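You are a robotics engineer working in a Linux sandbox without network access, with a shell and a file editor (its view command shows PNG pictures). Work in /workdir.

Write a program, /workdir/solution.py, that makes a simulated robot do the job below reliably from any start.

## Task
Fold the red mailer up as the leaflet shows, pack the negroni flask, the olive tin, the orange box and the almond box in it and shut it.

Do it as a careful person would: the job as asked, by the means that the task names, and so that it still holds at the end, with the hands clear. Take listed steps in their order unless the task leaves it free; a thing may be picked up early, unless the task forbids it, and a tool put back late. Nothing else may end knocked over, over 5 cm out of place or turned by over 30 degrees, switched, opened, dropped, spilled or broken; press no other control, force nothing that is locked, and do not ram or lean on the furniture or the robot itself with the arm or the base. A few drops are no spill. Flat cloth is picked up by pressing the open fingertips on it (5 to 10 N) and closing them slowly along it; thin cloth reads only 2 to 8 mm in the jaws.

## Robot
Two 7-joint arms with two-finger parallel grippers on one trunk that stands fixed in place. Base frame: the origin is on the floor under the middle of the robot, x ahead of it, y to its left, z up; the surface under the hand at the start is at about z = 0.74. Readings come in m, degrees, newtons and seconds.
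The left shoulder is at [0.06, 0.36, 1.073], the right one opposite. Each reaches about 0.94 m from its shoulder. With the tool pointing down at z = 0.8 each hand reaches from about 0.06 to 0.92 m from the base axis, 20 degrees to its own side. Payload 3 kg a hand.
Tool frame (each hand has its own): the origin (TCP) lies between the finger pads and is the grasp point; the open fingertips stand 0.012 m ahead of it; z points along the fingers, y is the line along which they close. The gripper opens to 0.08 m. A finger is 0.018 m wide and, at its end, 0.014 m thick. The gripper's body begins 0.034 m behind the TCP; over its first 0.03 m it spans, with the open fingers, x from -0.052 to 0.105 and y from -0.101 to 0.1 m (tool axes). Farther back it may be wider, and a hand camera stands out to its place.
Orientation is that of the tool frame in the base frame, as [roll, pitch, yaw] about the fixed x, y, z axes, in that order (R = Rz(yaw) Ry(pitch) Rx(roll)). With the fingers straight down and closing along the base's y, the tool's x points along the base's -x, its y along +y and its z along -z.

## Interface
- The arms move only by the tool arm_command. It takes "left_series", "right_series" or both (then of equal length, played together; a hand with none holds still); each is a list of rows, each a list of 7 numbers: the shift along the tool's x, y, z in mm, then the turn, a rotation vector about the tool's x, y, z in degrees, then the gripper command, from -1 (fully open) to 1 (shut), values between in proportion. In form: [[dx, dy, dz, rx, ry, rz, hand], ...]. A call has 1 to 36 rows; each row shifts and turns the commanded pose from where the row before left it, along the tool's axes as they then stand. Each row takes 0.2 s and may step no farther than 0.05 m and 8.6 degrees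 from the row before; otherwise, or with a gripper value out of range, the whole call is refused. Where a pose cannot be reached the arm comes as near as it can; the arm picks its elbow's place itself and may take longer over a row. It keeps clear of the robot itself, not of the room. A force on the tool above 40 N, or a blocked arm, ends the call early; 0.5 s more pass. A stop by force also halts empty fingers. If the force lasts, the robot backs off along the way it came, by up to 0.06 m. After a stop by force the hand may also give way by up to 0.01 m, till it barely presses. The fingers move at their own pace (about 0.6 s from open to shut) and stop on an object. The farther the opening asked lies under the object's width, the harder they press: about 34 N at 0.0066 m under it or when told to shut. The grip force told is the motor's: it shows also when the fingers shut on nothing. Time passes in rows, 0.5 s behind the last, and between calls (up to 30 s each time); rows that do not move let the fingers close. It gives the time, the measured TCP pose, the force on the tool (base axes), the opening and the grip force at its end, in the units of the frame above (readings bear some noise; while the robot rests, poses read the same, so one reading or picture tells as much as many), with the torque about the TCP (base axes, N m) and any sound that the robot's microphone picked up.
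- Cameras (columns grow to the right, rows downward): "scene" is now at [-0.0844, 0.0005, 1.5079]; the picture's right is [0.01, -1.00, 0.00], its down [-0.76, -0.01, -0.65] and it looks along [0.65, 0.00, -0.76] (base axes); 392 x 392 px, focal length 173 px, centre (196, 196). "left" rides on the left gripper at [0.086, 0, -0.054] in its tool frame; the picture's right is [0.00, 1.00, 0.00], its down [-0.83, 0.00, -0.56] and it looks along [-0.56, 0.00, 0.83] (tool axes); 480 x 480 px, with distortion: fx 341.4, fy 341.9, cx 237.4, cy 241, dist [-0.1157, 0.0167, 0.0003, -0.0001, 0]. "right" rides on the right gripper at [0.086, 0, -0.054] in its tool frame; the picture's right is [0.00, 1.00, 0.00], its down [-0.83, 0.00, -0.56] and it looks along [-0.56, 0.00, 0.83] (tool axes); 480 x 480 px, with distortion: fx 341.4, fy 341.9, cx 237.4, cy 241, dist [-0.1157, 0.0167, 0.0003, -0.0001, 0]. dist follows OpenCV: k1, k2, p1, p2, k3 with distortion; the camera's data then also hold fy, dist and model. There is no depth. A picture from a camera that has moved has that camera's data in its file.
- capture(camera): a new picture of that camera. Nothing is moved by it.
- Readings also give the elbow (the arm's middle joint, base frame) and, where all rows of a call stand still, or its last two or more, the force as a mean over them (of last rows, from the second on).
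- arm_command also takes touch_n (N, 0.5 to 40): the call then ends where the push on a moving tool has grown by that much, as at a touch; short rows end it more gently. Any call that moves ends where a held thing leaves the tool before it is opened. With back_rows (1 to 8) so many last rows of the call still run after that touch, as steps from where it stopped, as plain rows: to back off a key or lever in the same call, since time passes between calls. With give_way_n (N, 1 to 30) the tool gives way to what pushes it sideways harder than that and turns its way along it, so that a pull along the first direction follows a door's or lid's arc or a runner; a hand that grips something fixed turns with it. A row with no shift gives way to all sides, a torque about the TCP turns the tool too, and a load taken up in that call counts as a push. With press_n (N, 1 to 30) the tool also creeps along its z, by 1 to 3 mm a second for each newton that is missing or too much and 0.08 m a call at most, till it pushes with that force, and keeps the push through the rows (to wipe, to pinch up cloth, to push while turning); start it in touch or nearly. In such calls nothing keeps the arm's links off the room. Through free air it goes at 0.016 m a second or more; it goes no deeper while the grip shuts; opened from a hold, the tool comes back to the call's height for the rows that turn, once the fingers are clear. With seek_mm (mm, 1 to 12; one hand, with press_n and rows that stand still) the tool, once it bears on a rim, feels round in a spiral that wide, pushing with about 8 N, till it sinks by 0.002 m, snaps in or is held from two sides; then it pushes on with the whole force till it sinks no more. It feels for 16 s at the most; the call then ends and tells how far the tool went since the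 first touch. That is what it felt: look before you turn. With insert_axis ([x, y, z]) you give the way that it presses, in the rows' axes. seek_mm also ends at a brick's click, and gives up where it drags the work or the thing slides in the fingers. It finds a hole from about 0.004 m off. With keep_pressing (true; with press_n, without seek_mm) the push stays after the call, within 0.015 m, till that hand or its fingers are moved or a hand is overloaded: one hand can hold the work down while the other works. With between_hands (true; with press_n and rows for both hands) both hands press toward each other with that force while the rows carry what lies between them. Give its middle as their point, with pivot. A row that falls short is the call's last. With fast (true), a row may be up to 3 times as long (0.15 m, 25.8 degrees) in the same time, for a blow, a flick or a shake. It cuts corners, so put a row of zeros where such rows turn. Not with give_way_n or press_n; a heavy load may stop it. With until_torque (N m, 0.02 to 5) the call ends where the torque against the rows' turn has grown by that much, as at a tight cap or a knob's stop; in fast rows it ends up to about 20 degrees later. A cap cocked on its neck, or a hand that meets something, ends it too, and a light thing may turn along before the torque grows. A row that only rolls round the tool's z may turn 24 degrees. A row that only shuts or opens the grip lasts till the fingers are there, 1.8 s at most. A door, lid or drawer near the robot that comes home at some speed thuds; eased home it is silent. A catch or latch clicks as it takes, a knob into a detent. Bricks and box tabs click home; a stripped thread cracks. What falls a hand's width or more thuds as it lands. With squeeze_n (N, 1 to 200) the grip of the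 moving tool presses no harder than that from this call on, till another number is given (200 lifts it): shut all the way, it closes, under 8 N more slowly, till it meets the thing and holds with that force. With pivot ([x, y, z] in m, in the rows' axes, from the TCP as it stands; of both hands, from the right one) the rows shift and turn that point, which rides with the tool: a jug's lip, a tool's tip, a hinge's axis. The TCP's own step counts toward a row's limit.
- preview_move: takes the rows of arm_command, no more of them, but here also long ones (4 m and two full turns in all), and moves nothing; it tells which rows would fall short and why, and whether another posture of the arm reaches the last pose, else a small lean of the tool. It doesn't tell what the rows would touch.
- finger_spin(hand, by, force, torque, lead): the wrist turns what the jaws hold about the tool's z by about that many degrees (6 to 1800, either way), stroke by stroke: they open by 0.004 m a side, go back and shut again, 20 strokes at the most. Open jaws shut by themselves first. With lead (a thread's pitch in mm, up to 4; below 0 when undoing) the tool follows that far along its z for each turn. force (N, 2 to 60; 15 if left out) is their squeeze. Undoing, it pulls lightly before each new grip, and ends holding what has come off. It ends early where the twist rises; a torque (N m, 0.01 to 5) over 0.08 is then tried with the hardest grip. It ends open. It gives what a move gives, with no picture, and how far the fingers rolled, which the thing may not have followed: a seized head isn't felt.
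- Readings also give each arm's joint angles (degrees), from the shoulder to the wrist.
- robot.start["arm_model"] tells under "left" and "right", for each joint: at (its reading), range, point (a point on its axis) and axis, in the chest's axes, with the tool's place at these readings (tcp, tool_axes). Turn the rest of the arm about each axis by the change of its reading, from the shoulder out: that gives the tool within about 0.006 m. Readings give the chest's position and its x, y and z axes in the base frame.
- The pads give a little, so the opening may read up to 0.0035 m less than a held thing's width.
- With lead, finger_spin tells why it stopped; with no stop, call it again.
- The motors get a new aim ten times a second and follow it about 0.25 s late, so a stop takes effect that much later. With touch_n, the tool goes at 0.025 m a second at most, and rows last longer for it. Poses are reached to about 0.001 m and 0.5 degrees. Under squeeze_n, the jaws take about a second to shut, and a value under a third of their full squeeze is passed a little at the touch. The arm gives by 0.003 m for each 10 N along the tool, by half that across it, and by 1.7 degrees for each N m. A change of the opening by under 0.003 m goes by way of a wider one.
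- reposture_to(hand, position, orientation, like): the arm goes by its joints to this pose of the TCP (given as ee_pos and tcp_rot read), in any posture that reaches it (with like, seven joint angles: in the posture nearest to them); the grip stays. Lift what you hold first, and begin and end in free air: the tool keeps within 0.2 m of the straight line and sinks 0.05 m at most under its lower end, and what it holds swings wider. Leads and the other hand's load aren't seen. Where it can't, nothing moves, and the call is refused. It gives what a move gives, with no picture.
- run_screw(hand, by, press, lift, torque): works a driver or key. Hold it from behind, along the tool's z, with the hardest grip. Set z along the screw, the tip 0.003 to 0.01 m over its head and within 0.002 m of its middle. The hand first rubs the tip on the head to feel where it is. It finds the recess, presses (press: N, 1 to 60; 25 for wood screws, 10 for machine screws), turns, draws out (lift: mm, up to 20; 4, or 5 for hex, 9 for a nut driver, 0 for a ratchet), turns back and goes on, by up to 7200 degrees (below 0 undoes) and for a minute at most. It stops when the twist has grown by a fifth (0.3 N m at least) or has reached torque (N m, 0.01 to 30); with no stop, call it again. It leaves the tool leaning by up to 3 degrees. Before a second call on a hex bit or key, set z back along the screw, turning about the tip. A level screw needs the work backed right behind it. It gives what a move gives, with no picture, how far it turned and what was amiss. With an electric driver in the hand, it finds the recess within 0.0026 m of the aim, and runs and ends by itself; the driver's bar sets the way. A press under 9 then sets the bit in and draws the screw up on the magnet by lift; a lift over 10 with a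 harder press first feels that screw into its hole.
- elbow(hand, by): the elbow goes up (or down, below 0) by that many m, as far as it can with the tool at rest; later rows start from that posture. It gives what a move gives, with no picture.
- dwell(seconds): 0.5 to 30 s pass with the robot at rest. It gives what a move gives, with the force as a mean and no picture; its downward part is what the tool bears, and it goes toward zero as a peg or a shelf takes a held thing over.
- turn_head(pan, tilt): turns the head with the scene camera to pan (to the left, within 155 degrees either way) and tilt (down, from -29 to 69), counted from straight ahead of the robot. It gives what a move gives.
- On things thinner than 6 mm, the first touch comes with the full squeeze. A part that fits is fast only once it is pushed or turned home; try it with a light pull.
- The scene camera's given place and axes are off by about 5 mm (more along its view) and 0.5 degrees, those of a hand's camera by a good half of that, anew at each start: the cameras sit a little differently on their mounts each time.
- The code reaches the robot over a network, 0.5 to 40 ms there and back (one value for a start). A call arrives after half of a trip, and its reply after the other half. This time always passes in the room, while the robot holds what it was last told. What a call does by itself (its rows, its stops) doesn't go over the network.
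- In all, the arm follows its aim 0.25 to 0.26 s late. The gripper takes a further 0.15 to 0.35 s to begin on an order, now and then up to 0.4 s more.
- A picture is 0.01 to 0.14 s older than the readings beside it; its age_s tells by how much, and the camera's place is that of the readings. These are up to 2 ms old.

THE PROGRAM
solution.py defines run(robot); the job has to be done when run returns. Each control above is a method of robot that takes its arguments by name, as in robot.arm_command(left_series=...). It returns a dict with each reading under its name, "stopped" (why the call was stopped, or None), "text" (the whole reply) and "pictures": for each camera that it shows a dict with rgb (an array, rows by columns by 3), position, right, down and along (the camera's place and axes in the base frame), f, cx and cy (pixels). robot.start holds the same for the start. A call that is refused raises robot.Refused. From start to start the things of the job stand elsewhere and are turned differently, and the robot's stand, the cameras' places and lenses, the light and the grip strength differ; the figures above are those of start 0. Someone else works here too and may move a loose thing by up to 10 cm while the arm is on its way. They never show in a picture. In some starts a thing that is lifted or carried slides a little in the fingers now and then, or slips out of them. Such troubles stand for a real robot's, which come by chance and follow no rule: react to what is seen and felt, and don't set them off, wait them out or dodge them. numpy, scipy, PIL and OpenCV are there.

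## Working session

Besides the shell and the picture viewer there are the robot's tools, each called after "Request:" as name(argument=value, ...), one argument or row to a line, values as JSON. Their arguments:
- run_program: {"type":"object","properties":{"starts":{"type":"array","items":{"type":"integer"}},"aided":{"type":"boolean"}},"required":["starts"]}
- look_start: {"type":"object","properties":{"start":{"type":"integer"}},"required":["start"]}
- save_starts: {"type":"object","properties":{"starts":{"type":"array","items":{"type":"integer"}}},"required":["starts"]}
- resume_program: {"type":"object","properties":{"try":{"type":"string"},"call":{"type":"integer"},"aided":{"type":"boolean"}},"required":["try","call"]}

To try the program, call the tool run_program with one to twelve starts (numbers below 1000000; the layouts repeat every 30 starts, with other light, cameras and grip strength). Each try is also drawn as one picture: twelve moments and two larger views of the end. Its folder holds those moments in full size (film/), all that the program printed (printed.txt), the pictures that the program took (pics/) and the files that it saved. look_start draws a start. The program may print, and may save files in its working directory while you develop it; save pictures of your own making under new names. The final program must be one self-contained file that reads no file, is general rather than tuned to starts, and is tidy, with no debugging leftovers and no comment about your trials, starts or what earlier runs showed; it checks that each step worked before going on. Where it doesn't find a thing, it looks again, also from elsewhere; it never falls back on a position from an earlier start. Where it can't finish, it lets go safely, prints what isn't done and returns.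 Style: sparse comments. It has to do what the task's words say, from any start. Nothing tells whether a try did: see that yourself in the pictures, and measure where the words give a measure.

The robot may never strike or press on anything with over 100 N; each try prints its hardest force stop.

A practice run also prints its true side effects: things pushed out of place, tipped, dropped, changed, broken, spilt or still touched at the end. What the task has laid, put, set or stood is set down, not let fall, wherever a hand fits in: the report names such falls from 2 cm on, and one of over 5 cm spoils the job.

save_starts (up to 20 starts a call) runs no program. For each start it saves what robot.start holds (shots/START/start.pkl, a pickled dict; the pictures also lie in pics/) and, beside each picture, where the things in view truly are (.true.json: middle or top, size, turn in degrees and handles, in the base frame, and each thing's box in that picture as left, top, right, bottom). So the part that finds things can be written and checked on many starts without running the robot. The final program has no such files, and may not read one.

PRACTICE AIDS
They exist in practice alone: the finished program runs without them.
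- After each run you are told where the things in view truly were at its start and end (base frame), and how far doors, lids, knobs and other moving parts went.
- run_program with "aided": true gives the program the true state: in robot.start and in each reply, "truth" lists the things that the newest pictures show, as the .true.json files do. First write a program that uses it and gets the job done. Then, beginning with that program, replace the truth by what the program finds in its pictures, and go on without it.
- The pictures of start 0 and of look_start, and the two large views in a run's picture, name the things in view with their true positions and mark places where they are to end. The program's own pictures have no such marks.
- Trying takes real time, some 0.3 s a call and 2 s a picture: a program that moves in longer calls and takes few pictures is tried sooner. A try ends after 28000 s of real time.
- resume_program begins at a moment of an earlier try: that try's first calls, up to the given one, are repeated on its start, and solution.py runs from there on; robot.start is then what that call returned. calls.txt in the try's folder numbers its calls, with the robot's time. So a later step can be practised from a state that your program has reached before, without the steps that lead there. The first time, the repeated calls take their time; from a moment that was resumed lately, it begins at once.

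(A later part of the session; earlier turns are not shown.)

Request:
run_program(
  starts=[241,172,167],
  aided=true,
)

```text
start 241: the program ran to its end; ended at 276 s after 187 calls; force stops 0; side effects: none; picture: runs/118_start241/film.png
truly, at the start (base frame, m): red mailer middle [0.524, 0.119, 0.741], turned -124.0 degrees; negroni flask middle [0.482, 0.385, 0.749], turned 120.0 degrees; red mailer inside top [0.527, 0.117, 0.743], turned -124.0 degrees; olive tin middle [0.627, 0.371, 0.749], turned 56.0 degrees; orange box middle [0.628, -0.357, 0.749], turned -168.0 degrees; almond box middle [0.502, -0.233, 0.75], turned 27.0 degrees; red mailer left front ear middle [0.518, 0.268, 0.741], turned to -0.0 degrees (shut 90.0, open 0.0); red mailer left outer wall middle [0.595, 0.226, 0.741], turned to -0.0 degrees (shut 90.0, open 0.0); red mailer left wall top middle [0.613, 0.253, 0.741], turned to 0.0 degrees (shut 90.0, open 0.0); red mailer left inner wall middle [0.631, 0.28, 0.741], turned to 0.0 degrees (shut 90.0, open 0.0); red mailer front wall middle [0.45, 0.168, 0.741], turned to 0.0 degrees (shut 90.0, open 0.0); red mailer right lid wing middle [0.61, -0.069, 0.741], turned to 0.0 degrees (shut 90.0, open 0.0); red mailer right back ear middle [0.529, -0.03, 0.741], turned to 0.0 degrees (shut 90.0, open 0.0); red mailer right inner wall middle [0.416, -0.041, 0.741], turned to 0.0 degrees (shut 90.0, open 0.0); red mailer left back ear middle [0.663, 0.171, 0.741], turned to 0.0 degrees (shut 90.0, open 0.0); red mailer right wall top middle [0.434, -0.014, 0.741], turned to 0.0 degrees (shut 90.0, open 0.0)
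truly, at the end (base frame, m): red mailer middle [0.426, 0.165, 0.742], turned 179.0 degrees; negroni flask middle [0.542, 0.454, 0.749], turned 180.0 degrees; red mailer inside top [0.426, 0.161, 0.743], turned 179.0 degrees; olive tin middle [0.671, 0.455, 0.749], turned 0.0 degrees; orange box middle [0.545, -0.455, 0.749], turned 179.0 degrees; almond box middle [0.424, -0.457, 0.75], turned 1.0 degrees; red mailer left front ear middle [0.546, 0.235, 0.769], turned to -22.2 degrees (shut 90.0, open 0.0); red mailer left lid wing middle [0.534, 0.093, 0.859], turned to -0.1 degrees (shut 90.0, open 0.0); red mailer tuck flap middle [0.425, 0.086, 0.94], turned to 0.8 degrees (shut 90.0, open 0.0); red mailer front wall middle [0.427, 0.227, 0.771], turned to 84.1 degrees (shut 90.0, open 0.0); red mailer left outer wall middle [0.554, 0.164, 0.742], turned to -0.2 degrees (shut 90.0, open 0.0); red mailer left wall top middle [0.587, 0.163, 0.742], turned to 0.3 degrees (shut 90.0, open 0.0); red mailer lid middle [0.425, 0.094, 0.857], turned to 0.1 degrees (shut 90.0, open 0.0); red mailer left inner wall middle [0.619, 0.163, 0.742], turned to 0.3 degrees (shut 90.0, open 0.0); red mailer left back ear middle [0.546, 0.097, 0.769], turned to -10.4 degrees (shut 90.0, open 0.0); red mailer back wall middle [0.425, 0.103, 0.771], turned to 84.1 degrees (shut 90.0, open 0.0)
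truly, parts that move: red mailer left front ear turns from 90 (shut) to 0 (open) degrees: -0 at the start, -54.7 to 0.1 on the way, -22.2 at the end; red mailer left outer wall turns from 90 (shut) to 0 (open) degrees: -0 at the start, -1.5 to 0.3 on the way, -0.2 at the end; red mailer left wall top turns from 90 (shut) to 0 (open) degrees: 0 at the start, 0 to 2.2 on the way, 0.3 at the end; red mailer left inner wall turns from 90 (shut) to 0 (open) degrees: 0 at the start, 0 to 0.7 on the way, 0.3 at the end; red mailer front wall turns from 90 (shut) to 0 (open) degrees: 0 at the start, 0 to 153.9 on the way, 84.1 at the end; red mailer right lid wing turns from 90 (shut) to 0 (open) degrees: 0 at the start, 0 to 0.4 on the way, 0.3 at the end; red mailer right back ear turns from 90 (shut) to 0 (open) degrees: 0 at the start, -28.8 to 0.3 on the way, -28.8 at the end; red mailer right inner wall turns from 90 (shut) to 0 (open) degrees: 0 at the start, 0 to 0 on the way, 0 at the end
Trouble: the front panel doesn't stay folded

start 172: the program ran to its end; ended at 326 s after 201 calls; force stops 1, the hardest at 40 N; side effects: none; picture: runs/118_start172/film.png
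truly, at the start (base frame, m): red mailer middle [0.557, -0.022, 0.741], turned -168.0 degrees; negroni flask middle [0.416, 0.326, 0.749], turned 128.0 degrees; red mailer inside top [0.558, -0.026, 0.743], turned -168.0 degrees; olive tin middle [0.64, 0.281, 0.749], turned -6.0 degrees; orange box middle [0.397, -0.212, 0.749], turned 54.0 degrees; almond box middle [0.386, -0.331, 0.75], turned 0.0 degrees; red mailer tuck flap middle [0.612, -0.275, 0.741], turned to -0.0 degrees (shut 90.0, open 0.0); red mailer lid middle [0.594, -0.194, 0.741], turned to -0.0 degrees (shut 90.0, open 0.0); red mailer right lid wing middle [0.488, -0.218, 0.741], turned to 0.0 degrees (shut 90.0, open 0.0); red mailer left lid wing middle [0.7, -0.172, 0.741], turned to 0.0 degrees (shut 90.0, open 0.0); red mailer back wall middle [0.576, -0.109, 0.741], turned to -0.0 degrees (shut 90.0, open 0.0); red mailer left front ear middle [0.657, 0.089, 0.741], turned to -0.0 degrees (shut 90.0, open 0.0); red mailer right back ear middle [0.457, -0.133, 0.741], turned to 0.0 degrees (shut 90.0, open 0.0); red mailer left back ear middle [0.694, -0.082, 0.741], turned to 0.0 degrees (shut 90.0, open 0.0); red mailer front wall middle [0.538, 0.064, 0.741], turned to 0.0 degrees (shut 90.0, open 0.0); red mailer left outer wall middle [0.682, 0.005, 0.741], turned to -0.0 degrees (shut 90.0, open 0.0)
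truly, at the end (base frame, m): red mailer middle [0.425, 0.151, 0.742], turned -180.0 degrees; negroni flask middle [0.544, 0.454, 0.749], turned 179.0 degrees; red mailer inside top [0.425, 0.147, 0.743], turned -180.0 degrees; olive tin middle [0.413, 0.455, 0.749], turned 0.0 degrees; orange box middle [0.432, -0.455, 0.749], turned -1.0 degrees; almond box middle [0.542, -0.455, 0.75], turned 0.0 degrees; red mailer front wall middle [0.425, 0.218, 0.77], turned to 74.0 degrees (shut 90.0, open 0.0); red mailer left front ear middle [0.546, 0.218, 0.768], turned to -1.3 degrees (shut 90.0, open 0.0); red mailer tuck flap middle [0.425, -0.108, 0.742], turned to 0.8 degrees (shut 90.0, open 0.0); red mailer right front ear middle [0.304, 0.217, 0.769], turned to 0.6 degrees (shut 90.0, open 0.0); red mailer left outer wall middle [0.553, 0.151, 0.742], turned to 0.2 degrees (shut 90.0, open 0.0); red mailer lid middle [0.425, -0.025, 0.742], turned to 0.1 degrees (shut 90.0, open 0.0); red mailer left lid wing middle [0.534, -0.026, 0.742], turned to 0.4 degrees (shut 90.0, open 0.0); red mailer left wall top middle [0.586, 0.151, 0.742], turned to 0.2 degrees (shut 90.0, open 0.0); red mailer right outer wall middle [0.297, 0.151, 0.741], turned to -1.1 degrees (shut 90.0, open 0.0); red mailer back wall middle [0.425, 0.062, 0.741], turned to 0.0 degrees (shut 90.0, open 0.0)
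truly, parts that move: red mailer tuck flap turns from 90 (shut) to 0 (open) degrees: -0 at the start, -0 to 0.8 on the way, 0.8 at the end; red mailer lid turns from 90 (shut) to 0 (open) degrees: -0 at the start, -0 to 1.4 on the way, 0.1 at the end; red mailer right lid wing turns from 90 (shut) to 0 (open) degrees: 0 at the start, 0 to 0.1 on the way, 0.1 at the end; red mailer left lid wing turns from 90 (shut) to 0 (open) degrees: 0 at the start, 0 to 0.4 on the way, 0.4 at the end; red mailer back wall turns from 90 (shut) to 0 (open) degrees: -0 at the start, -0.5 to 1.6 on the way, 0 at the end; red mailer left front ear turns from 90 (shut) to 0 (open) degrees: -0 at the start, -5.3 to 0.1 on the way, -1.3 at the end; red mailer right back ear turns from 90 (shut) to 0 (open) degrees: 0 at the start, 0 to 0.1 on the way, 0.1 at the end; red mailer left back ear turns from 90 (shut) to 0 (open) degrees: 0 at the start, 0 to 0.6 on the way, 0.5 at the end
Trouble: the finger has missed the back wall
Trouble: the finger has missed the back wall
Trouble: stopped in row 11 (left hand): the force on the tool passed its limit at 40 N (the readings are from after the stop); the commanded pose is now the measured one
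FAILED fold the back wall stopped in row 11 (left hand): the force on the tool passed its limit at 40 N (the readings are from after the stop); the commanded pose is now the measured one

start 167: the program ran to its end; ended at 384 s after 233 calls; force stops 0; side effects: none; picture: runs/118_start167/film.png
truly, at the start (base frame, m): red mailer middle [0.614, -0.158, 0.741], turned -89.0 degrees; negroni flask middle [0.583, 0.148, 0.749], turned 19.0 degrees; red mailer inside top [0.618, -0.158, 0.743], turned -89.0 degrees; olive tin middle [0.763, 0.081, 0.749], turned 68.0 degrees; orange box middle [0.796, -0.448, 0.749], turned -156.0 degrees; almond box middle [0.692, -0.44, 0.75], turned 15.0 degrees; red mailer right front ear middle [0.53, -0.281, 0.741], turned to -0.0 degrees (shut 90.0, open 0.0); red mailer right wall top middle [0.618, -0.319, 0.741], turned to 0.0 degrees (shut 90.0, open 0.0); red mailer right inner wall middle [0.618, -0.351, 0.741], turned to 0.0 degrees (shut 90.0, open 0.0); red mailer right outer wall middle [0.617, -0.286, 0.741], turned to -0.0 degrees (shut 90.0, open 0.0); red mailer front wall middle [0.526, -0.16, 0.741], turned to 0.0 degrees (shut 90.0, open 0.0); red mailer left inner wall middle [0.61, 0.035, 0.741], turned to 0.0 degrees (shut 90.0, open 0.0); red mailer left wall top middle [0.611, 0.003, 0.741], turned to 0.0 degrees (shut 90.0, open 0.0); red mailer left outer wall middle [0.612, -0.03, 0.741], turned to -0.0 degrees (shut 90.0, open 0.0); red mailer left front ear middle [0.525, -0.039, 0.741], turned to -0.0 degrees (shut 90.0, open 0.0); red mailer right back ear middle [0.704, -0.277, 0.741], turned to 0.0 degrees (shut 90.0, open 0.0)
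truly, at the end (base frame, m): red mailer middle [0.53, 0.151, 0.742], turned -179.0 degrees; negroni flask middle [0.554, 0.455, 0.749], turned 0.0 degrees; red mailer inside top [0.53, 0.147, 0.743], turned -179.0 degrees; olive tin middle [0.689, 0.456, 0.749], turned -180.0 degrees; orange box middle [0.796, -0.448, 0.749], turned -156.0 degrees; almond box middle [0.692, -0.44, 0.75], turned 15.0 degrees; red mailer left front ear middle [0.65, 0.222, 0.768], turned to -1.4 degrees (shut 90.0, open 0.0); red mailer left inner wall middle [0.723, 0.153, 0.742], turned to 0.1 degrees (shut 90.0, open 0.0); red mailer left wall top middle [0.691, 0.153, 0.742], turned to 0.6 degrees (shut 90.0, open 0.0); red mailer left outer wall middle [0.658, 0.152, 0.742], turned to -0.0 degrees (shut 90.0, open 0.0); red mailer left back ear middle [0.652, 0.065, 0.742], turned to 0.4 degrees (shut 90.0, open 0.0); red mailer front wall middle [0.529, 0.221, 0.769], turned to 68.8 degrees (shut 90.0, open 0.0); red mailer left lid wing middle [0.641, -0.024, 0.742], turned to 0.3 degrees (shut 90.0, open 0.0); red mailer back wall middle [0.531, 0.062, 0.742], turned to -0.0 degrees (shut 90.0, open 0.0); red mailer lid middle [0.532, -0.024, 0.742], turned to 0.0 degrees (shut 90.0, open 0.0); red mailer right front ear middle [0.408, 0.219, 0.768], turned to -0.8 degrees (shut 90.0, open 0.0)
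truly, parts that move: red mailer right front ear turns from 90 (shut) to 0 (open) degrees: -0 at the start, -0.9 to 0.1 on the way, -0.8 at the end; red mailer right wall top turns from 90 (shut) to 0 (open) degrees: 0 at the start, 0 to 0.4 on the way, 0.4 at the end; red mailer right inner wall turns from 90 (shut) to 0 (open) degrees: 0 at the start, 0 to 0 on the way, -0 at the end; red mailer right outer wall turns from 90 (shut) to 0 (open) degrees: -0 at the start, -0.7 to -0 on the way, -0.7 at the end; red mailer front wall turns from 90 (shut) to 0 (open) degrees: 0 at the start, 0 to 122.4 on the way, 68.8 at the end; red mailer left inner wall turns from 90 (shut) to 0 (open) degrees: 0 at the start, 0 to 0.1 on the way, 0.1 at the end; red mailer left wall top turns from 90 (shut) to 0 (open) degrees: 0 at the start, 0 to 0.9 on the way, 0.6 at the end; red mailer left outer wall turns from 90 (shut) to 0 (open) degrees: -0 at the start, -0.1 to 0.4 on the way, -0 at the end
Trouble: the front panel doesn't stay folded
Trouble: the finger has missed the back wall
Trouble while letting go: the left hand fell short of its aim
Trouble: the finger has missed the back wall
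Trouble while letting go: the left hand fell short of its aim
Trouble while letting go: the left hand fell short of its aim
Trouble: the finger has missed the back wall
Trouble while letting go: the left hand fell short of its aim
Trouble while letting go: the left hand fell short of its aim
FAILED fold the back wall the finger has missed the back wall
```

```bash
cd /workdir && cp dev/final_110.py solution.py; for d in runs/118*; do echo == $d; grep -E -A3 "JOLT" $d/trace.txt | cut -c1-130; grep -E "LOC|LET GO|reach|fw=1[3-6]|DONE|FAILED" $d/trace.txt | cut -c1-170; done
```

```text
== runs/118_start167
== JOLT
95 fold_front:1122 R[-20 24 8]F[3 5 14]w80 box[-2 3 1]+1t1 
96 fold_front:1122 L[75 -104 31]F[0 -2 -3]w0 R[-21 24 8]F[2 6 14]w80 box[-2 3 1]+1t1 
97 fold_front:1122 L[75 -104 31]F[1 -2 -3]w0 R[-21 24 8]F[3 6 17]w80 box[-2 3 1]+1t0 
--
== JOLT
147 fold_back:1215 L[-153 -22 7]F[3 -2 16]w30 box[-1 0 1]+0t0 
148 fold_back:1215 L[-153 -22 8]F[4 -2 16]w30 box[-1 0 1]+0t0 
149 fold_back:1215 L[-153 -22 8]F[5 -2 19]w30 box[-1 0 1]+0t0 
 LOC 107 front [74, 78, 97] n=2 err[-0.5 -0.5]-0.6 f=73 lfe=-1 rfe=-5
== LET GO Failed("the front panel doesn't stay folded")
 LOC 120 front [87, 87, 93] n=2 err[-0.9 0.9]-0.4 f=77 lfe=-3 rfe=-3
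== LET GO Failed('the finger has missed the back wall')
153 let_go:810 L[715 172 58]F[0 0 0]w62 R[555 106 108]F[0 0 0]w0 box[529 152 1]-179t0 left hand out of reach, approached as far as the arm can: row 8 (row 8: the arm is s
154 rise:903<let_go:810 L[712 173 193]F[1 0 0]w62 box[529 152 1]-179t0 left hand out of reach, approached as far as the arm can: row 4 (row 4: the arm is stretched; short
 LOC 163 back [92, 48, 50, 88] n=2 err[-0.9 0.2]+0.3 f=72 b=-0 lbe=-0 rbe=-0
== LET GO Failed('the finger has missed the back wall')
191 let_go:810 L[716 174 60]F[0 0 0]w62 R[559 109 109]F[0 -1 0]w0 box[531 152 0]-179t0 left hand out of reach, approached as far as the arm can: row 8 (row 8: the arm is 
192 rise:903<let_go:810 L[712 174 195]F[0 0 -1]w62 box[531 152 0]-179t0 left hand out of reach, approached as far as the arm can: row 4 (row 4: the arm is stretched; shor
 LOC 201 back [88, 45, 37, 77] n=2 err[-0.8 -0.4]+0.2 f=71 b=-0 lbe=-1 rbe=0
== LET GO Failed('the finger has missed the back wall')
228 let_go:810 L[715 171 60]F[-1 0 -1]w63 R[556 107 107]F[-1 0 0]w0 box[530 151 1]-179t0 lfe=-1 left hand out of reach, approached as far as the arm can: row 8 (row 8: th
229 rise:903<let_go:810 L[713 172 176]F[0 1 1]w63 box[530 151 1]-179t0 left hand out of reach, approached as far as the arm can: row 4 (row 4: the arm is stretched; short
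== FAILED the finger has missed the back wall
== runs/118_start172
== JOLT
90 fold_front:1122 L[83 -104 32]F[1 -1 -4]w0 R[-23 23 8]F[-4 3 21]w80 box[-9 5 1]-3t1 
91 fold_front:1122 L[69 -43 42]F[2 -3 -1]w0 R[-24 24 8]F[-6 3 18]w79 box[-13 7 0]-5t0 fw=122 rfe=3 
92 fold_front:1123 L[70 -36 37]F[2 -4 0]w0 R[-24 24 8]F[-5 3 18]w79 box[-12 7 0]-5t0 fw=132 
--
== JOLT
127 fold_back:1215 L[-154 -21 7]F[-4 1 16]w30 box[2 -2 1]+0t0 
128 fold_back:1215 L[-154 -21 7]F[-3 1 18]w30 box[2 -2 1]+0t0 
129 fold_back:1215 L[-154 -21 7]F[0 1 22]w30 box[2 -2 1]+0t0 
92 fold_front:1123 L[70 -36 37]F[2 -4 0]w0 R[-24 24 8]F[-5 3 18]w79 box[-12 7 0]-5t0 fw=132 
 LOC 100 front [62, 66, 81] n=2 err[-1. -0.1]-0.4 f=78 lfe=-23 rfe=-13
== LET GO Failed('the finger has missed the back wall')
 LOC 143 back [78, 78, 45, 79] n=2 err[-0.7 2. ]-0.4 f=84 b=0 lbe=0 rbe=0
== LET GO Failed('the finger has missed the back wall')
 LOC 181 back [73, 73, 38, 74] n=2 err[-0.5 1. ]-0.1 f=83 b=0 lbe=0 rbe=0
== LET GO Failed('stopped in row 11 (left hand): the force on the tool passed its limit at 40 N (the readings are from after the stop); the commanded pose is now the meas
== FAILED stopped in row 11 (left hand): the force on the tool passed its limit at 40 N (the readings are from after the stop); the commanded pose is now the measured one
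== runs/118_start241
== JOLT
104 fold_front:1122 L[78 -104 31]F[1 -3 -4]w0 R[-22 24 8]F[-3 6 16]w80 box[-4 4 1]+1t0 
105 fold_front:1122 L[78 -104 32]F[1 -2 -3]w0 R[-22 24 8]F[-2 6 19]w80 box[-3 4 0]+1t0 fw=43 
106 fold_front:1122 L[70 -42 44]F[0 -2 2]w0 R[-22 24 8]F[0 6 20]w80 box[-3 4 0]+1t0 fw=115 
--
== JOLT
173 fold_back:1215 L[-153 -21 7]F[1 -3 20]w30 box[-2 -11 1]-1t0 
174 fold_back:1215 L[-153 -21 7]F[0 -2 18]w30 R[-31 20 36]F[0 6 6]w0 box[-2 -11 0]-1t0 bw=137 lbe=-3 llw=-10 l=-2 
175 ease_off:1100<fold_back:1220 L[-152 -20 9]F[-2 0 0]w30 R[-30 18 36]F[1 1 6]w0 box[-2 -13 0]-1t0 rbe=-4 
 LOC 115 front [63, 67, 86] n=2 err[-1.4 -1.4]-0.2 f=74 lfe=-1 rfe=-2
== LET GO Failed("the front panel doesn't stay folded")
 LOC 128 front [84, 87, 92] n=2 err[-1.3 -0.5]-0.0 f=74 lfe=-3 rfe=-5
138 fold_front:1123 L[70 -23 25]F[1 -7 16]w0 R[-20 24 8]F[3 2 17]w80 box[-2 1 0]-0t0 fw=150 lfe=-35 rfe=-35 
139 fold_front:1124 L[70 -21 22]F[0 -3 8]w0 R[-20 24 8]F[3 3 18]w80 box[-2 1 0]-0t0 fw=154 lfe=-55 rfe=-55 
 LOC 146 front [62, 65, 86] n=2 err[-2. -1.3]-0.5 f=90 lfe=-24 rfe=-26
 LOC 187 back [38, 44, 82, 37] n=2 err[-1.6 -0.1]-0.2 f=90 b=83 lbe=-7 rbe=-11
== DONE call 187 real 294s robot 276s
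```

```bash
cd /workdir; ls; ls dev; wc -l src/*; diff -r src src_110; cat dev/x_inj2.py
```

```text
dev
pics
runs
shots
solution.py
src
src_076
src_083
src_091
src_092pre
src_099
src_103
src_104
src_110
start0
all_a.png
all_b.png
arm.py
b
e.py
ends.py
final_104.py
final_110.py
hook.py
inj.py
last_inj.py
lg
lib0.py
lib1.py
mk
mkset.py
mont.py
moved.py
q.py
rect.py
res.pkl
set.pkl
sides.py
sum.py
survey.py
t.py
t1.py
t10.py
t2.py
t3.py
t4.py
t5.py
t6.py
t7.py
t8.py
t9.py
top.py
tr
v.png
v2.png
vt.py
x.py
x1.py
x2.py
x3.py
x_clear.py
x_hold.py
x_inj2.py
x_jolt.py
x_print.py
xd.py
   64 src/a_head.py
   95 src/b_shapes.py
  305 src/c_vision.py
  198 src/d_arms.py
  867 src/e_job.py
 1529 total
diff -r src/b_shapes.py src_110/b_shapes.py
52c52
<         "front": (75, states(("front", "left front ear", "right front ear"), (0, 0, 0), (40, 0, 0), (85, -24, -24))),
---
>         "front": (65, states(("front", "left front ear", "right front ear"), (0, 0, 0), (40, 0, 0), (85, -24, -24))),
diff -r src/d_arms.py src_110/d_arms.py
124d123
<         loads = {hand: self.force(hand)[2] for hand in HANDS if hand not in moving and self.force(hand)[2] > 5}
137,143c136,141
<                 if touched or lost:
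<                     for hand in paths:
<                         self.renew_aim(hand)
<                     if touched or carrying:
<                         return False
<                 else:
<                     self.get_over(stopped, loads)
---
>                 for hand in paths if touched or lost else HANDS:
>                     self.renew_aim(hand)
>                 if touched or (lost and carrying):
>                     return False
>                 if not lost:
>                     raise Failed(stopped)
157,167d154
<     def get_over(self, stop, loads):
<         """A hand that holds the work down presses again after one jolt. Any other stop is a failure."""
<         before = {hand: self.aim(hand)[0] for hand in HANDS}
<         for hand in HANDS:
<             self.renew_aim(hand)
<         hand = next((hand for hand in loads if f"({hand} hand): the force" in stop), None)
<         if hand is None or np.linalg.norm(self.force(OTHER[hand])) > 25:
<             raise Failed(stop)
<         self.go(hand, at(*before[hand]), step=1.6)
<         self.bear_down(hand, loads.pop(hand), 3)
< 
174c161
<     def reposture(self, hand, station):
---
>     def reposture(self, hand, station=jaws(None)):
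diff -r src/e_job.py src_110/e_job.py
351,354d350
<     def over_blank(self, hand, azimuth=90):
<         x, y = np.clip(to_room(self.mailer, MIDDLE)[:2], (430, -110), (640, 110))
<         return at(x + 50 * cosd(azimuth), y - 165 * SIDE[hand], 215, tool(-azimuth * SIDE[hand]), 0)
< 
357a354,355
>         x, y, _ = to_room(self.mailer, MIDDLE)
>         x, y = np.clip(x, 430, 640), np.clip(y, -110, 110)
360c358,359
<             arms.move(**{hand: [self.over_blank(hand, azimuth)] for hand in HANDS}, step=48)
---
>             arms.move(left=[at(x + 50 * cosd(azimuth), y + 165, 215, tool(azimuth), 0)],
>                       right=[at(x + 50 * cosd(azimuth), y - 165, 215, tool(-azimuth), 0)], step=48)
446d444
<         arms.frame = ROOM
448c446
<             arms.reposture(hand, self.over_blank(hand))
---
>             arms.reposture(hand)
456,458c454,455
<         # The holding hand is turned aside to keep the two wrists apart.
<         arms.move(left=[at(x, -140, 60, tool(270, 18), 0)], right=[at(-25, 45, 60, tool(115, 33), 80)])
<         self.hold_flat("right", -20, 22, 115, 33, 80, 18)
---
>         arms.move(left=[at(x, -140, 60, tool(270, 18), 0)], right=[at(-10, 40, 60, tool(90, 33), 80)])
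>         self.hold_flat("right", -12, 15, 90, 33, 80, 18)

# Faults: the first creasing ends at 130 degrees; the holding hands are jolted once each.
_seen=set()
def _once(k):
    if k in _seen: return False
    _seen.add(k); return True
_arc=arc
def arc(a,b,s):
    if (a,b)==(120,160) and _once('short'): return _arc(120,130,s)
    return _arc(a,b,s)
_ga=_Robot.__getattr__
def _g(s,name):
    call=_ga(s,name)
    def jolt(**k):
        A=_H['job'].arms; w=_where().split(':')[0]
        for mover,holder,site in (('left','right','fold_front'),('right','left','fold_back')):
            if w==site and len(k.get(mover+'_series',()))>17 and _once(site):
                call(**{mover+'_series':k[mover+'_series'][:9]})
                d=A.measured(holder)[1].T@(A.measured(holder)[0]-A.aims[holder][0])
                q=call(**{holder+'_series':[[*map(float,d),0,0,0,float(1-A.aims[holder][2]/40)]]})
                q['stopped']=f"stopped in row 9 ({holder} hand): the force on the tool passed its limit at 40 N"
                _log('== JOLT'); return q
        return call(**k)
    return jolt if name=='arm_command' else call
_Robot.__getattr__=_g
```

```bash
cd /workdir; cat src/e_job.py | head -520
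```

```text
# ---------------------------------------------------------------- hand poses at the mailer
# m is 1 on the mailer's right side and -1 on its left.

def mirrored(m, azimuth):
    return azimuth if m > 0 else 180 - azimuth


def heading(azimuth):
    return np.array([cosd(azimuth), sind(azimuth), 0.0])


def on_blank(spot, azimuth, cant, middle, turn, z):
    """A fingertip's corner on a spot, given from the blank's middle, which turns with it."""
    azimuth += turn
    return middle + rz(turn) @ spot - 5 * heading(azimuth) + z * UP, tool(azimuth, 12, azimuth + cant), 0


def behind_flap(crease, azimuth, angle, radius, lean):
    """The shut fingertips' corner on the outer face of a flap that opens toward azimuth."""
    out = heading(azimuth)
    corner = (np.array([*crease, 1.5]) + out * (radius * cosd(angle) + 1.5 * sind(angle))
              + UP * (radius * sind(angle) - 1.5 * cosd(angle)))
    return corner + 9 * (out * cosd(lean) - UP * sind(lean)), tool(azimuth, lean), 0


def under_tuck(angle, depth):
    """The tuck flap's edge rests that far up the side of the shut, slanting fingers."""
    y = 59 + 224 * cosd(angle) - depth * sind(55) + 9 * cosd(55)
    z = 224 * sind(angle) - depth * cosd(55) - 9 * sind(55)
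    return at(-40, y, z, tool(90, 55), 0)


def from_side(m, x, y, z, lean, opening):
    """The hand reaches in from the side, camera uppermost, fingers closing along Y."""
    return at(m * x, y, z, tool(mirrored(m, 180), lean, mirrored(m, 0)), opening)


def behind_side(m, angle, roll, radius, lean, azimuth):
    """A fingertip's edge on the inner wall, which is bent by roll against the outer wall."""
    top = np.array([98.3, 1.5]) + 59.2 * heading(angle)[:2]
    point = top + radius * heading(angle + roll)[:2] + 1.5 * heading(angle + roll - 90)[:2]
    half = 9 * abs(cosd(azimuth)) + 14 * abs(sind(azimuth))
    x, z = point + half * np.sign(180 - lean - angle - roll) * heading(-lean)[:2]
    return at(m * x, -10, z, tool(mirrored(m, azimuth), lean, mirrored(m, 0)), 0)


def astride_side(m, x, z, lean, opening):
    """The fingers close along X, with the edge of the inner one at x, z."""
    return at(m * (x + opening / 2 * cosd(lean)), -5, z - opening / 2 * sind(lean),
              tool(270, lean, mirrored(m, 0)), opening)


def lid_flap_grip(angle, opening):
    """How far out along an upright lid's flap, and at what Y, the hand bends it to angle."""
    y = 57.5 - 38 * sind(angle) + 1.5 * cosd(angle) + opening / 2
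    return 38 * cosd(angle) + 1.5 * sind(angle), y + np.interp(angle, [70, 95], [14, 3])


def astride_tuck(angle, opening, further):
    """One finger behind the lid, which is shut as far as angle, while the other bends the tuck flap in."""
    flap = angle + np.interp(angle, [30, 55, 66, 78], [98, 110, 110, 104])
    radius = np.interp(angle, [45, 55, 60, 78], [30, 33, 33, 20])
    y = 59 - 114.3 * sind(angle) - radius * sind(flap) + 1.5 * cosd(flap)
    z = 62.1 + 114.3 * cosd(angle) + radius * cosd(flap) + 1.5 * sind(flap)
    middle, tilt = further + opening / 2, np.interp(angle, [5, 40], [-8, 10])
    return at(52, y + middle * cosd(tilt), z + middle * sind(tilt), rx(tilt) @ tool(180, 6), opening)


def turned(grip, about, rotation, shift=(0, 0, 0)):
    place, R = grip
    return np.array(about) + rotation @ (place - about) + shift, rotation @ R, None


# ---------------------------------------------------------------- the job

# x, y, z, azimuth and lean of the left hand; the right one mirrors it
SURVEY = [(520, 300, 365, 180, 22), (690, 310, 300, 180, 15), (600, 200, 260, 70, 5)]
SECOND_SURVEY = [(470, 420, 300, 120, 15), (700, 400, 300, 170, 28), (540, 170, 330, 150, 15)]
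PACKING = [("negroni flask", -33, 0), ("orange box", 33, 0), ("olive tin", -35, 19), ("almond box", 35, 18)]
PRESS_SPOTS = [(m * x, y, 0) for x, y in ((128, 0), (40, -88), (40, 175)) for m in (-1, 1)]
WORK_X = 595
CLEAR_Y = 400
GOES = 3


class Job:
    def __init__(self, robot):
        self.robot, self.arms = robot, Arms(robot)
        self.white, self.mounts = {}, {hand: np.zeros(6) for hand in HANDS}
        self.edge = self.span = self.mailer = None
        self.folds, self.things = {}, {}

    def steps(self):
        """What is done, how, and which fold it makes."""
        return [
            ("find the mailer and the things", self.survey, None),
            ("clear room for folding", self.clear_room, None),
            ("fold the front wall", self.fold_front, "front"),
            ("fold the back wall", self.fold_back, "back"),
            ("fold the right side", lambda: self.fold_side("right"), "right outer"),
            ("fold the left side", lambda: self.fold_side("left"), "left outer"),
            ("pack the four things", self.pack, None),
            ("fold the lid's tuck flap", self.fold_tuck, "tuck"),
            ("fold the lid's right wing", lambda: self.fold_wing("right"), None),
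            ("fold the lid's left wing", lambda: self.fold_wing("left"), None),
            ("shut the lid", self.shut, "lid"),
        ]

    def made(self, fold):
        return fold is not None and self.folds.get(fold, 0) >= FOLDS[fold][0]

    def carry_out(self, action, fold):
        for go in range(1, GOES + 1):
            try:
                if go > 1 and self.mailer is not None:
                    self.take_stock(fold)
                # A lid that only looks shut from above is pressed again.
                if fold == "lid" or not self.made(fold):
                    action()
                if fold and not self.made(fold):
                    raise Failed(f"the {fold} panel doesn't stay folded")
                return
            except (Failed, self.robot.Refused) as error:
                print(f"Trouble: {error}")
                self.let_go()
                if go == GOES:
                    raise

    def let_go(self):
        """Both hands back off at once, so that a springy panel can't shove the mailer about."""
        arms = self.arms

        def release(hand):
            arms.renew_aim(hand)
            if arms.aims[hand][2] == 0 and any(self.holds(hand, name) for name in self.things):
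                self.set_down(hand, 8, arms.opening(hand) + 8)
            if arms.opening(hand) > 1.2:
                arms.go(hand, jaws(min(80, arms.opening(hand) + 32)), *PAUSE, *PAUSE)

        def back_off(*hands):
            aims = {hand: arms.aim(hand) for hand in hands}
            arms.move(**{hand: [at(*(place - 80 * R[:, 2]))] for hand, (place, R) in aims.items()}, step=10)

        arms.frame = ROOM
        for action, *arguments in ([(release, hand) for hand in HANDS] + [(back_off, *HANDS)]
                                   + [(self.rise, hand, 330) for hand in HANDS]):
            try:
                action(*arguments)
            except (Failed, self.robot.Refused) as error:
                print(f"Trouble while letting go: {error}")

    def take_stock(self, fold):
        x, y, z, azimuth, lean = SURVEY[0]
        for hand, m in SIDE.items():
            self.arms.reposture(hand, at(x, -m * y, z, tool(azimuth, -lean)))
        views = self.look_over_table([(np.clip(self.mailer[0], 450, 600), 330, 230, 270, 68), SURVEY[0]])
        self.locate(views, fold, *(wall for wall in ("front", "back") if self.made(wall) and wall != fold))
        self.note_things(views, list(self.things))
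        self.clear_room()

    # -------- looking

    def look(self, *hands):
        views = []
        for hand in hands or HANDS:
            picture = self.robot.capture(camera=hand)["pictures"][hand]
            view = View(hand, picture, self.arms.opening(hand), self.white.get(hand))
            self.white[hand], view.mount = view.white, self.mounts[hand]
            views.append(view)
        return views

    def look_over_table(self, stations):
        self.arms.frame = ROOM
        views = []
        for x, y, z, azimuth, lean in stations:
            self.arms.move(left=[at(x, y, z, tool(azimuth, -lean), 0)],
                           right=[at(x, -y, z, tool(-azimuth, -lean), 0)], step=48)
            views += self.look()
        return views

    def find_blank(self, views, calibrate=False):
        pose, _, quality = fit_mailer(views, search_blank(views), {})
        if calibrate:
            pose, _, quality = fit_mailer(views, pose, {}, calibrate=True, reaches=(9, 6, 4, 3))
        if quality < 0.6:
            return False
        self.mailer = pose
        self.mounts.update({view.hand: view.mount for view in views})
        return True

    def locate(self, views, fold, *loose):
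        """Measures the mailer's pose, which becomes the arms' frame, the fold's state and the loose angles."""
        states = FOLDS[fold][1] if fold else [{}]

        def best(poses):
            fits = [fit_mailer(views, pose, {**self.folds, **state}, (*loose, *state))
                    for pose in poses for state in states]
            return max(fits, key=lambda fit: fit[2] + 2 * overlap(views, *fit[:2]))

        for ring, turns in ((0, [0]), (22, [0]), (50, [-10, 10]), (90, [-10, 10])):
            rough = best(np.add(self.mailer, ring * heading(way) + turn * UP)
                         for way in range(0, 360, 60 if ring else 360) for turn in turns)
            pose, folds, quality = best(rough[:1])
            if quality > 0.58:
                self.arms.frame = self.mailer = pose
                self.folds = folds
                return
        raise Failed("the mailer doesn't look as it should")

    def note_things(self, views, names):
        hidden = mailer_solids(self.mailer, self.folds)
        found = {name: find_thing(views, name, hidden) for name in names}
        self.things.update({name: pose for name, pose in found.items() if pose is not None})
        return [name for name in names if found[name] is None]

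    def search_things(self, names, stations=SURVEY + SECOND_SURVEY):
        """Returns those that can't be found from anywhere."""
        for station in stations:
            names = names and self.note_things(self.look_over_table([station]), names)
        return names

    def find_again(self, name):
        if self.search_things([name]):
            raise Failed(f"can't find the {name}")

    def survey(self):
        views = []
        for stations in (SURVEY, SECOND_SURVEY):
            views += self.look_over_table(stations)
            table = find_table(views[:2] + views[6:8])
            if table and self.find_blank(views, calibrate=True):
                self.edge, self.span = table
                for name in self.search_things(self.note_things(views, THINGS), SECOND_SURVEY):
                    self.find_again(name)
                return
        raise Failed("can't find the blank or the table's edge")

    # -------- handling the four things

    def rise(self, hand, z):
        self.arms.shift(hand, 0, 0, max(0, z - self.arms.aim(hand)[0][2]))

    def drag(self, hand, name, azimuth, distance, lean):
        """Presses on the thing and draws it toward azimuth."""
        arms, way = self.arms, heading(azimuth)
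        place = np.array([*self.things[name][:2], THINGS[name][2] + 9 * sind(lean)]) + 6 * way
        arms.go(hand, at(*(place + 100 * way + 90 * UP), tool(azimuth + 180, lean, azimuth), 0))
        arms.go(hand, at(*(place + 60 * way + 15 * UP)), at(*(place + 12 * UP)), step=25)
        arms.go(hand, at(*(place - 4 * UP)), step=3, touch_n=3)
        arms.bear_down(hand, 11, 5)
        arms.shift(hand, *(distance * way), step=8)
        arms.shift(hand, 0, 0, 90)
        self.things[name] = self.things[name] + distance * way

    def make_free(self, hand, name):
        """Drags a thing that lies out of reach or close to the mailer's walls. Tells if it did."""
        place = self.things[name] * [1, 1, 0]
        inward = shoulder(hand) - place
        x, y, _ = to_local(self.mailer, place)
        if self.made("front") and abs(x) < 235 and abs(y) < 200:
            self.drag(hand, name, -90 * SIDE[hand], 265 - abs(x), 58)
        elif np.linalg.norm(inward) > 785:
            self.drag(hand, name, np.degrees(np.arctan2(*inward[1::-1])), np.linalg.norm(inward) - 740, 28)
        else:
            return False
        return True

    def pick(self, name):
        """Returns the hand that now holds the thing, a little above the table."""
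        arms = self.arms
        for _ in range(8):
            arms.frame = ROOM
            x, y, yaw = self.things[name]
            hand = "left" if y > 0 else "right"
            self.rise(hand, 100)
            if self.make_free(hand, name):
                continue
            middle = 180 + 25 * SIDE[hand]
            arms.go(hand, at(x, y, 115, tool(wrap(yaw - middle, 90) + middle, 4), 72), step=48)
            if self.note_things(self.look(hand), [name]):
                self.find_again(name)
                if np.hypot(*(self.things[name][:2] - [x, y])) > 6:
                    continue
                arms.go(hand, at(x, y, 115, tool(wrap(yaw - middle, 90) + middle, 4), 72), step=48)
            elif np.hypot(*(self.things[name][:2] - [x, y])) > 25:
                continue
            x, y, yaw = self.things[name]
            azimuth = lean_and_azimuth(hand, arms.aim(hand)[1])[2]
            arms.go(hand, at(x, y, 36, tool(azimuth + wrap(yaw - azimuth, 90), 4)))
            if arms.go(hand, at(x, y, 9), step=5, touch_n=5):
                arms.go(hand, jaws(0), squeeze_n=200)
                arms.go(hand, *PAUSE)
                if self.holds(hand, name) and self.bring(hand, name, at(x, y, 36), step=14):
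                    return hand
            arms.go(hand, jaws(76), *PAUSE)
        raise Failed(f"can't get hold of the {name}")

    def bring(self, hand, name, *way, **options):
        return self.arms.go(hand, *way, carrying=True, **options) and self.holds(hand, name)

    def holds(self, hand, name):
        return -5 < self.arms.opening(hand) - THINGS[name][1] < 3

    def set_down(self, hand, z, opening):
        """Lowers what the hand holds till it bears, near height z, and lets go."""
        arms = self.arms
        x, y, _ = arms.aim(hand)[0]
        arms.go(hand, at(x, y, z), step=4, touch_n=3, carrying=True)
        arms.go(hand, jaws(opening), *PAUSE, *PAUSE)

    def in_the_way(self, name):
        ys = to_room(self.things[name], thing_corners(name))[:, 1]
        return ys.max() > -CLEAR_Y and ys.min() < CLEAR_Y

    def free_place(self, name):
        left = self.things[name][1] > 0
        y = min(455, self.span[1] - 35) if left else max(-455, self.span[0] + 35)
        taken = [to_room(pose, thing_corners(other)) for other, pose in self.things.items()
                 if other != name] + mailer_solids(self.mailer, self.folds)
        hulls = [cv2.convexHull(np.float32(solid[:, :2])) for solid in taken]
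        near = to_room(self.edge, (0, y, 0))[0]
        for x in sorted(np.arange(near + 75, 790, 10), key=lambda x: abs(x - 540)):
            if all(cv2.pointPolygonTest(hull, (x + dx, y), True) < -62 for hull in hulls for dx in (-15, 15)):
                return x, y
        raise Failed(f"there is no room to put the {name} aside")

    def put_aside(self, name):
        arms = self.arms
        hand = self.pick(name)
        x, y = self.free_place(name)
        if self.bring(hand, name, at(x, y, 36, tool(180, 4)), step=30):
            self.set_down(hand, 8, 70)
            self.things[name] = np.array([x, y, 0])
        else:
            self.things[name] = np.array([*arms.aim(hand)[0][:2], 0])
            arms.go(hand, jaws(76), *PAUSE)
        self.rise(hand, 115)
        if self.note_things(self.look(hand), [name]):
            self.find_again(name)

    def clear_room(self):
        for _ in range(10):
            blocking = [name for name in self.things if self.in_the_way(name)]
            if not blocking:
                return
            self.put_aside(max(blocking, key=lambda name: abs(self.things[name][1])))
        raise Failed("things keep lying in the way")

    # -------- the flat blank

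    def over_blank(self, hand, azimuth=90):
        x, y = np.clip(to_room(self.mailer, MIDDLE)[:2], (430, -110), (640, 110))
        return at(x + 50 * cosd(azimuth), y - 165 * SIDE[hand], 215, tool(-azimuth * SIDE[hand]), 0)

    def look_at_blank(self, calibrate=False):
        arms = self.arms
        arms.frame = ROOM
        views = []
        for azimuth in (165, 15, 90) if calibrate else (90,):
            arms.move(**{hand: [self.over_blank(hand, azimuth)] for hand in HANDS}, step=48)
            views += self.look()
        if not (self.find_blank(views, calibrate) or self.find_blank(self.look_over_table(SURVEY))):
            raise Failed("can't find the blank")

    def plan_slide(self, via, goal, turn):
        """For each hand a spot on the blank and a way to lean, and how far the hands can turn it."""
        start, choices = to_room(self.mailer, MIDDLE), []
        for pair, share in itertools.product(itertools.permutations(PRESS_SPOTS, 2), (1, 0.6, 0.3)):
            spots = to_room(self.mailer, pair) - start
            if not 250 < np.linalg.norm(spots[0] - spots[1]) < 270:
                continue
            skew = wrap(np.degrees(np.arctan2(*(spots[0] - spots[1])[1::-1])) - 90)
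            stroke = share * (np.clip(skew + turn, -50, 50) - skew)
            grips, excess = {}, [0, abs(skew) - 55]
            for hand, spot in zip(HANDS, spots):
                for cant in (35, -35):
                    grips[hand] = spot, skew - 90 * SIDE[hand], cant * SIDE[hand]
                    poses = [on_blank(*grips[hand], *stop, 20) for stop in ((start, 0), (via, 0), (goal, stroke))]
                    farthest = max(stretch(hand, pose) for pose in poses)
                    if farthest < REACH - 30:
                        break
                excess += [farthest - REACH] + [25 - to_local(self.edge, pose[0])[0] for pose in poses]
            cost = abs(turn - stroke) + 0.1 * abs(skew) + 0.03 * np.linalg.norm(sum(spots)) + 20 * max(excess)
            choices.append((cost, grips, stroke))
        return min(choices, key=lambda choice: choice[0])[1:]

    def slide(self, via, goal, turn):
        """Both hands press on the blank, take its middle over via to goal and turn it meanwhile."""
        arms, start = self.arms, to_room(self.mailer, MIDDLE)
        grips, turn = self.plan_slide(via, goal, turn)

        def both(*course):
            return {hand: [on_blank(*grips[hand], middle, turn * share, z) for middle, share, z in course]
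                    for hand in HANDS}

        arms.move(**both((start, 0, 60), (start, 0, 14)))
        arms.move(**both((start, 0, 3)), step=2)
        try:
            arms.move(**both((via, 0, 3)), step=7)
            longest = max(np.linalg.norm(goal - via), 2.5 * abs(turn), 8)
            arms.move(**both(*[(via + (goal - via) * t, t, 3) for t in arc(0, longest, 6) / longest]))
            yaw = self.mailer[2] + turn
            self.mailer = np.array([*to_room((*goal[:2], yaw), -MIDDLE)[:2], yaw])
        except Failed as error:
            print(f"Sliding was cut short: {error}")
        arms.move(**{hand: [at(*arms.aim(hand)[0][:2], 40)] for hand in HANDS}, step=12)

    def bring_to_edge(self):
        yaw = self.edge[2] + 180
        hub = to_room(self.edge, (max(150, 530 - self.edge[0]), -25, 0))
        goal = to_room(self.edge, (max(47, 386 - self.edge[0]), min(-25, self.edge[0] - 455), 0))
        calibrated = False
        for _ in range(10):
            central = np.linalg.norm(to_room(self.mailer, MIDDLE) - hub) < 110
            self.look_at_blank(calibrate=central and not calibrated)
            calibrated |= central
            middle, turn = to_room(self.mailer, MIDDLE), wrap(yaw - self.mailer[2])
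            depth, across, _ = to_local(self.edge, middle) - to_local(self.edge, goal)
            if abs(turn) < 4 and abs(depth) < 9 and abs(across) < 25:
                return
            if abs(turn) < 25 and calibrated:
                self.slide(middle, goal + (goal - middle) * (0.1 + 3 / np.hypot(depth, across)), 1.2 * turn)
            else:
                self.slide(hub, hub, turn)
        raise Failed("the blank won't slide into place")

    # -------- front and back wall

    def hold_flat(self, hand, x, y, azimuth, lean, opening, force):
        arms, z = self.arms, CARD + 9 * sind(lean)
        arms.go(hand, at(x, y, z + 25, tool(azimuth, lean), opening), at(x, y, z + 6))
        arms.go(hand, at(x, y, z + 0.5), step=2.5)
        arms.go(hand, at(x, y, z - force / 4), step=1.6)
        arms.bear_down(hand, force, 3)

    def ease_off(self, hand, lift=25):
        place = self.arms.place(hand)
        self.arms.go(hand, at(*(place + 4 * UP)), step=4)
        self.arms.go(hand, at(*(place + lift * UP)))

    def fold_front(self):
        """The wall's end stands out over the table's edge, where a finger gets under it."""
        arms = self.arms
        if self.folds.get("front", 0) < 10:
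            self.bring_to_edge()
        arms.frame = ROOM
        for hand in HANDS:
            arms.reposture(hand, self.over_blank(hand))
        arms.frame = self.mailer
        x = to_local(self.edge, to_room(self.mailer, (0, -125, 0)))[0] + 31

        def push(angle, radius=50):
            crease = np.interp(angle, [15, 70], [x, 70]), -59
            return behind_flap(crease, 270, angle, radius, np.interp(angle, [60, 120], [18, 22]))

        # The holding hand is turned aside to keep the two wrists apart.
        arms.move(left=[at(x, -140, 60, tool(270, 18), 0)], right=[at(-25, 45, 60, tool(115, 33), 80)])
        self.hold_flat("right", -20, 22, 115, 33, 80, 18)
        arms.go("left", at(x, -138, 0), push(-18, 68), push(-18, 56), step=15)
        arms.go("left", *[push(a, np.interp(a, [-18, 40], [56, 50])) for a in arc(-18, 120, 7)])
        arms.go("left", *map(push, arc(120, 160, 4)))
        arms.wait(2)
        arms.go("left", *map(push, arc(160, 70, 9)))
        self.ease_off("right")
        arms.move(left=[at(x, -110, 100, None, 36), at(x, -110, 135)],
                  right=[at(-40, 100, 90, None, 0), at(-60, 200, 190, tool(90))])
        arms.reposture("left", at(-25, -62, 150, tool(180)))
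        self.locate(self.look(), "front")

    def pinch_front(self, hand, x, z, lean):
        """Takes the front wall as it leans and sets it upright."""
        arms, grip = self.arms, (np.array([x, -59, z]), tool(mirrored(SIDE[hand], 0), lean))
        outward, tip = max(90 - self.folds["front"], 0), rx(-self.folds.pop("base", 0))
        place = turned(grip, (0, -59, 1.5), rx(outward))[0]
        place, R, _ = turned((place, rx(np.clip(outward, 8, 14)) @ grip[1]), (0, 59, 1.5), tip)
        arms.go(hand, (place - 55 * R[:, 2], R, 40), *PAUSE)
        arms.go(hand, at(*place), step=20)
        arms.go(hand, jaws(0), squeeze_n=200)
        arms.go(hand, at(*grip[0], grip[1]), step=3, turn=3)
        self.check_pinch(hand)
        self.folds["front"] = 90

    def check_pinch(self, hand):
        if not 1.2 < self.arms.opening(hand) < 4.5:
            raise Failed(f"the card isn't between the {hand} hand's fingers")

    def unpinch(self, hand):
        arms = self.arms
        arms.go(hand, jaws(55))
        place, R = arms.aim(hand)
        arms.go(hand, at(*(place - [0, 8, 0])), at(*(place - [0, 8, 0] - 60 * R[:, 2])))

    def carry(self, hand, goal):
        """Slides the pinched mailer to the goal pose."""
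        arms, grip = self.arms, self.arms.aim(hand)
        shift, turn = to_local(self.mailer, (*goal[:2], 0)), wrap(goal[2] - self.mailer[2])
        n = int(1.4 * max(abs(turn) / 5, np.linalg.norm(shift) / 25)) + 3
        shares = (1 - np.cos(np.linspace(0, np.pi, n + 1)[1:])) / 2
        arms.shift(hand, 0, 0, 2)
        try:
            arms.go(hand, *[turned(grip, (0, 0, 0), rz(turn * t), shift * t + 2 * UP) for t in shares], carrying=True)
        finally:
            place, R = arms.aims[hand][:2]
            yaw = np.degrees(np.arctan2(*(R @ grip[1].T)[1::-1, 0]))
            arms.frame = self.mailer = np.array([*(place - rz(yaw) @ grip[0])[:2], yaw])
        self.check_pinch(hand)
        arms.shift(hand, 0, 0, -2)

    def get_under_tuck(self):
        """Tilting the blank lifts the lid's far edge, so that the other hand gets under it."""
        arms = self.arms
        self.pinch_front("left", -25, 27, 0)
        arms.go("right", at(-60, 240, 160, tool(90), 0))
        self.carry("left", (max(to_room(self.edge, (47, 150, 0))[0], 425), 150, 180))
        grip, (under, R, _) = arms.aim("left"), under_tuck(20, 24)

        def tilted(angle, y, z):
            return turned(grip, (0, -59, 0), rx(angle), (0, y, z))

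        try:
```

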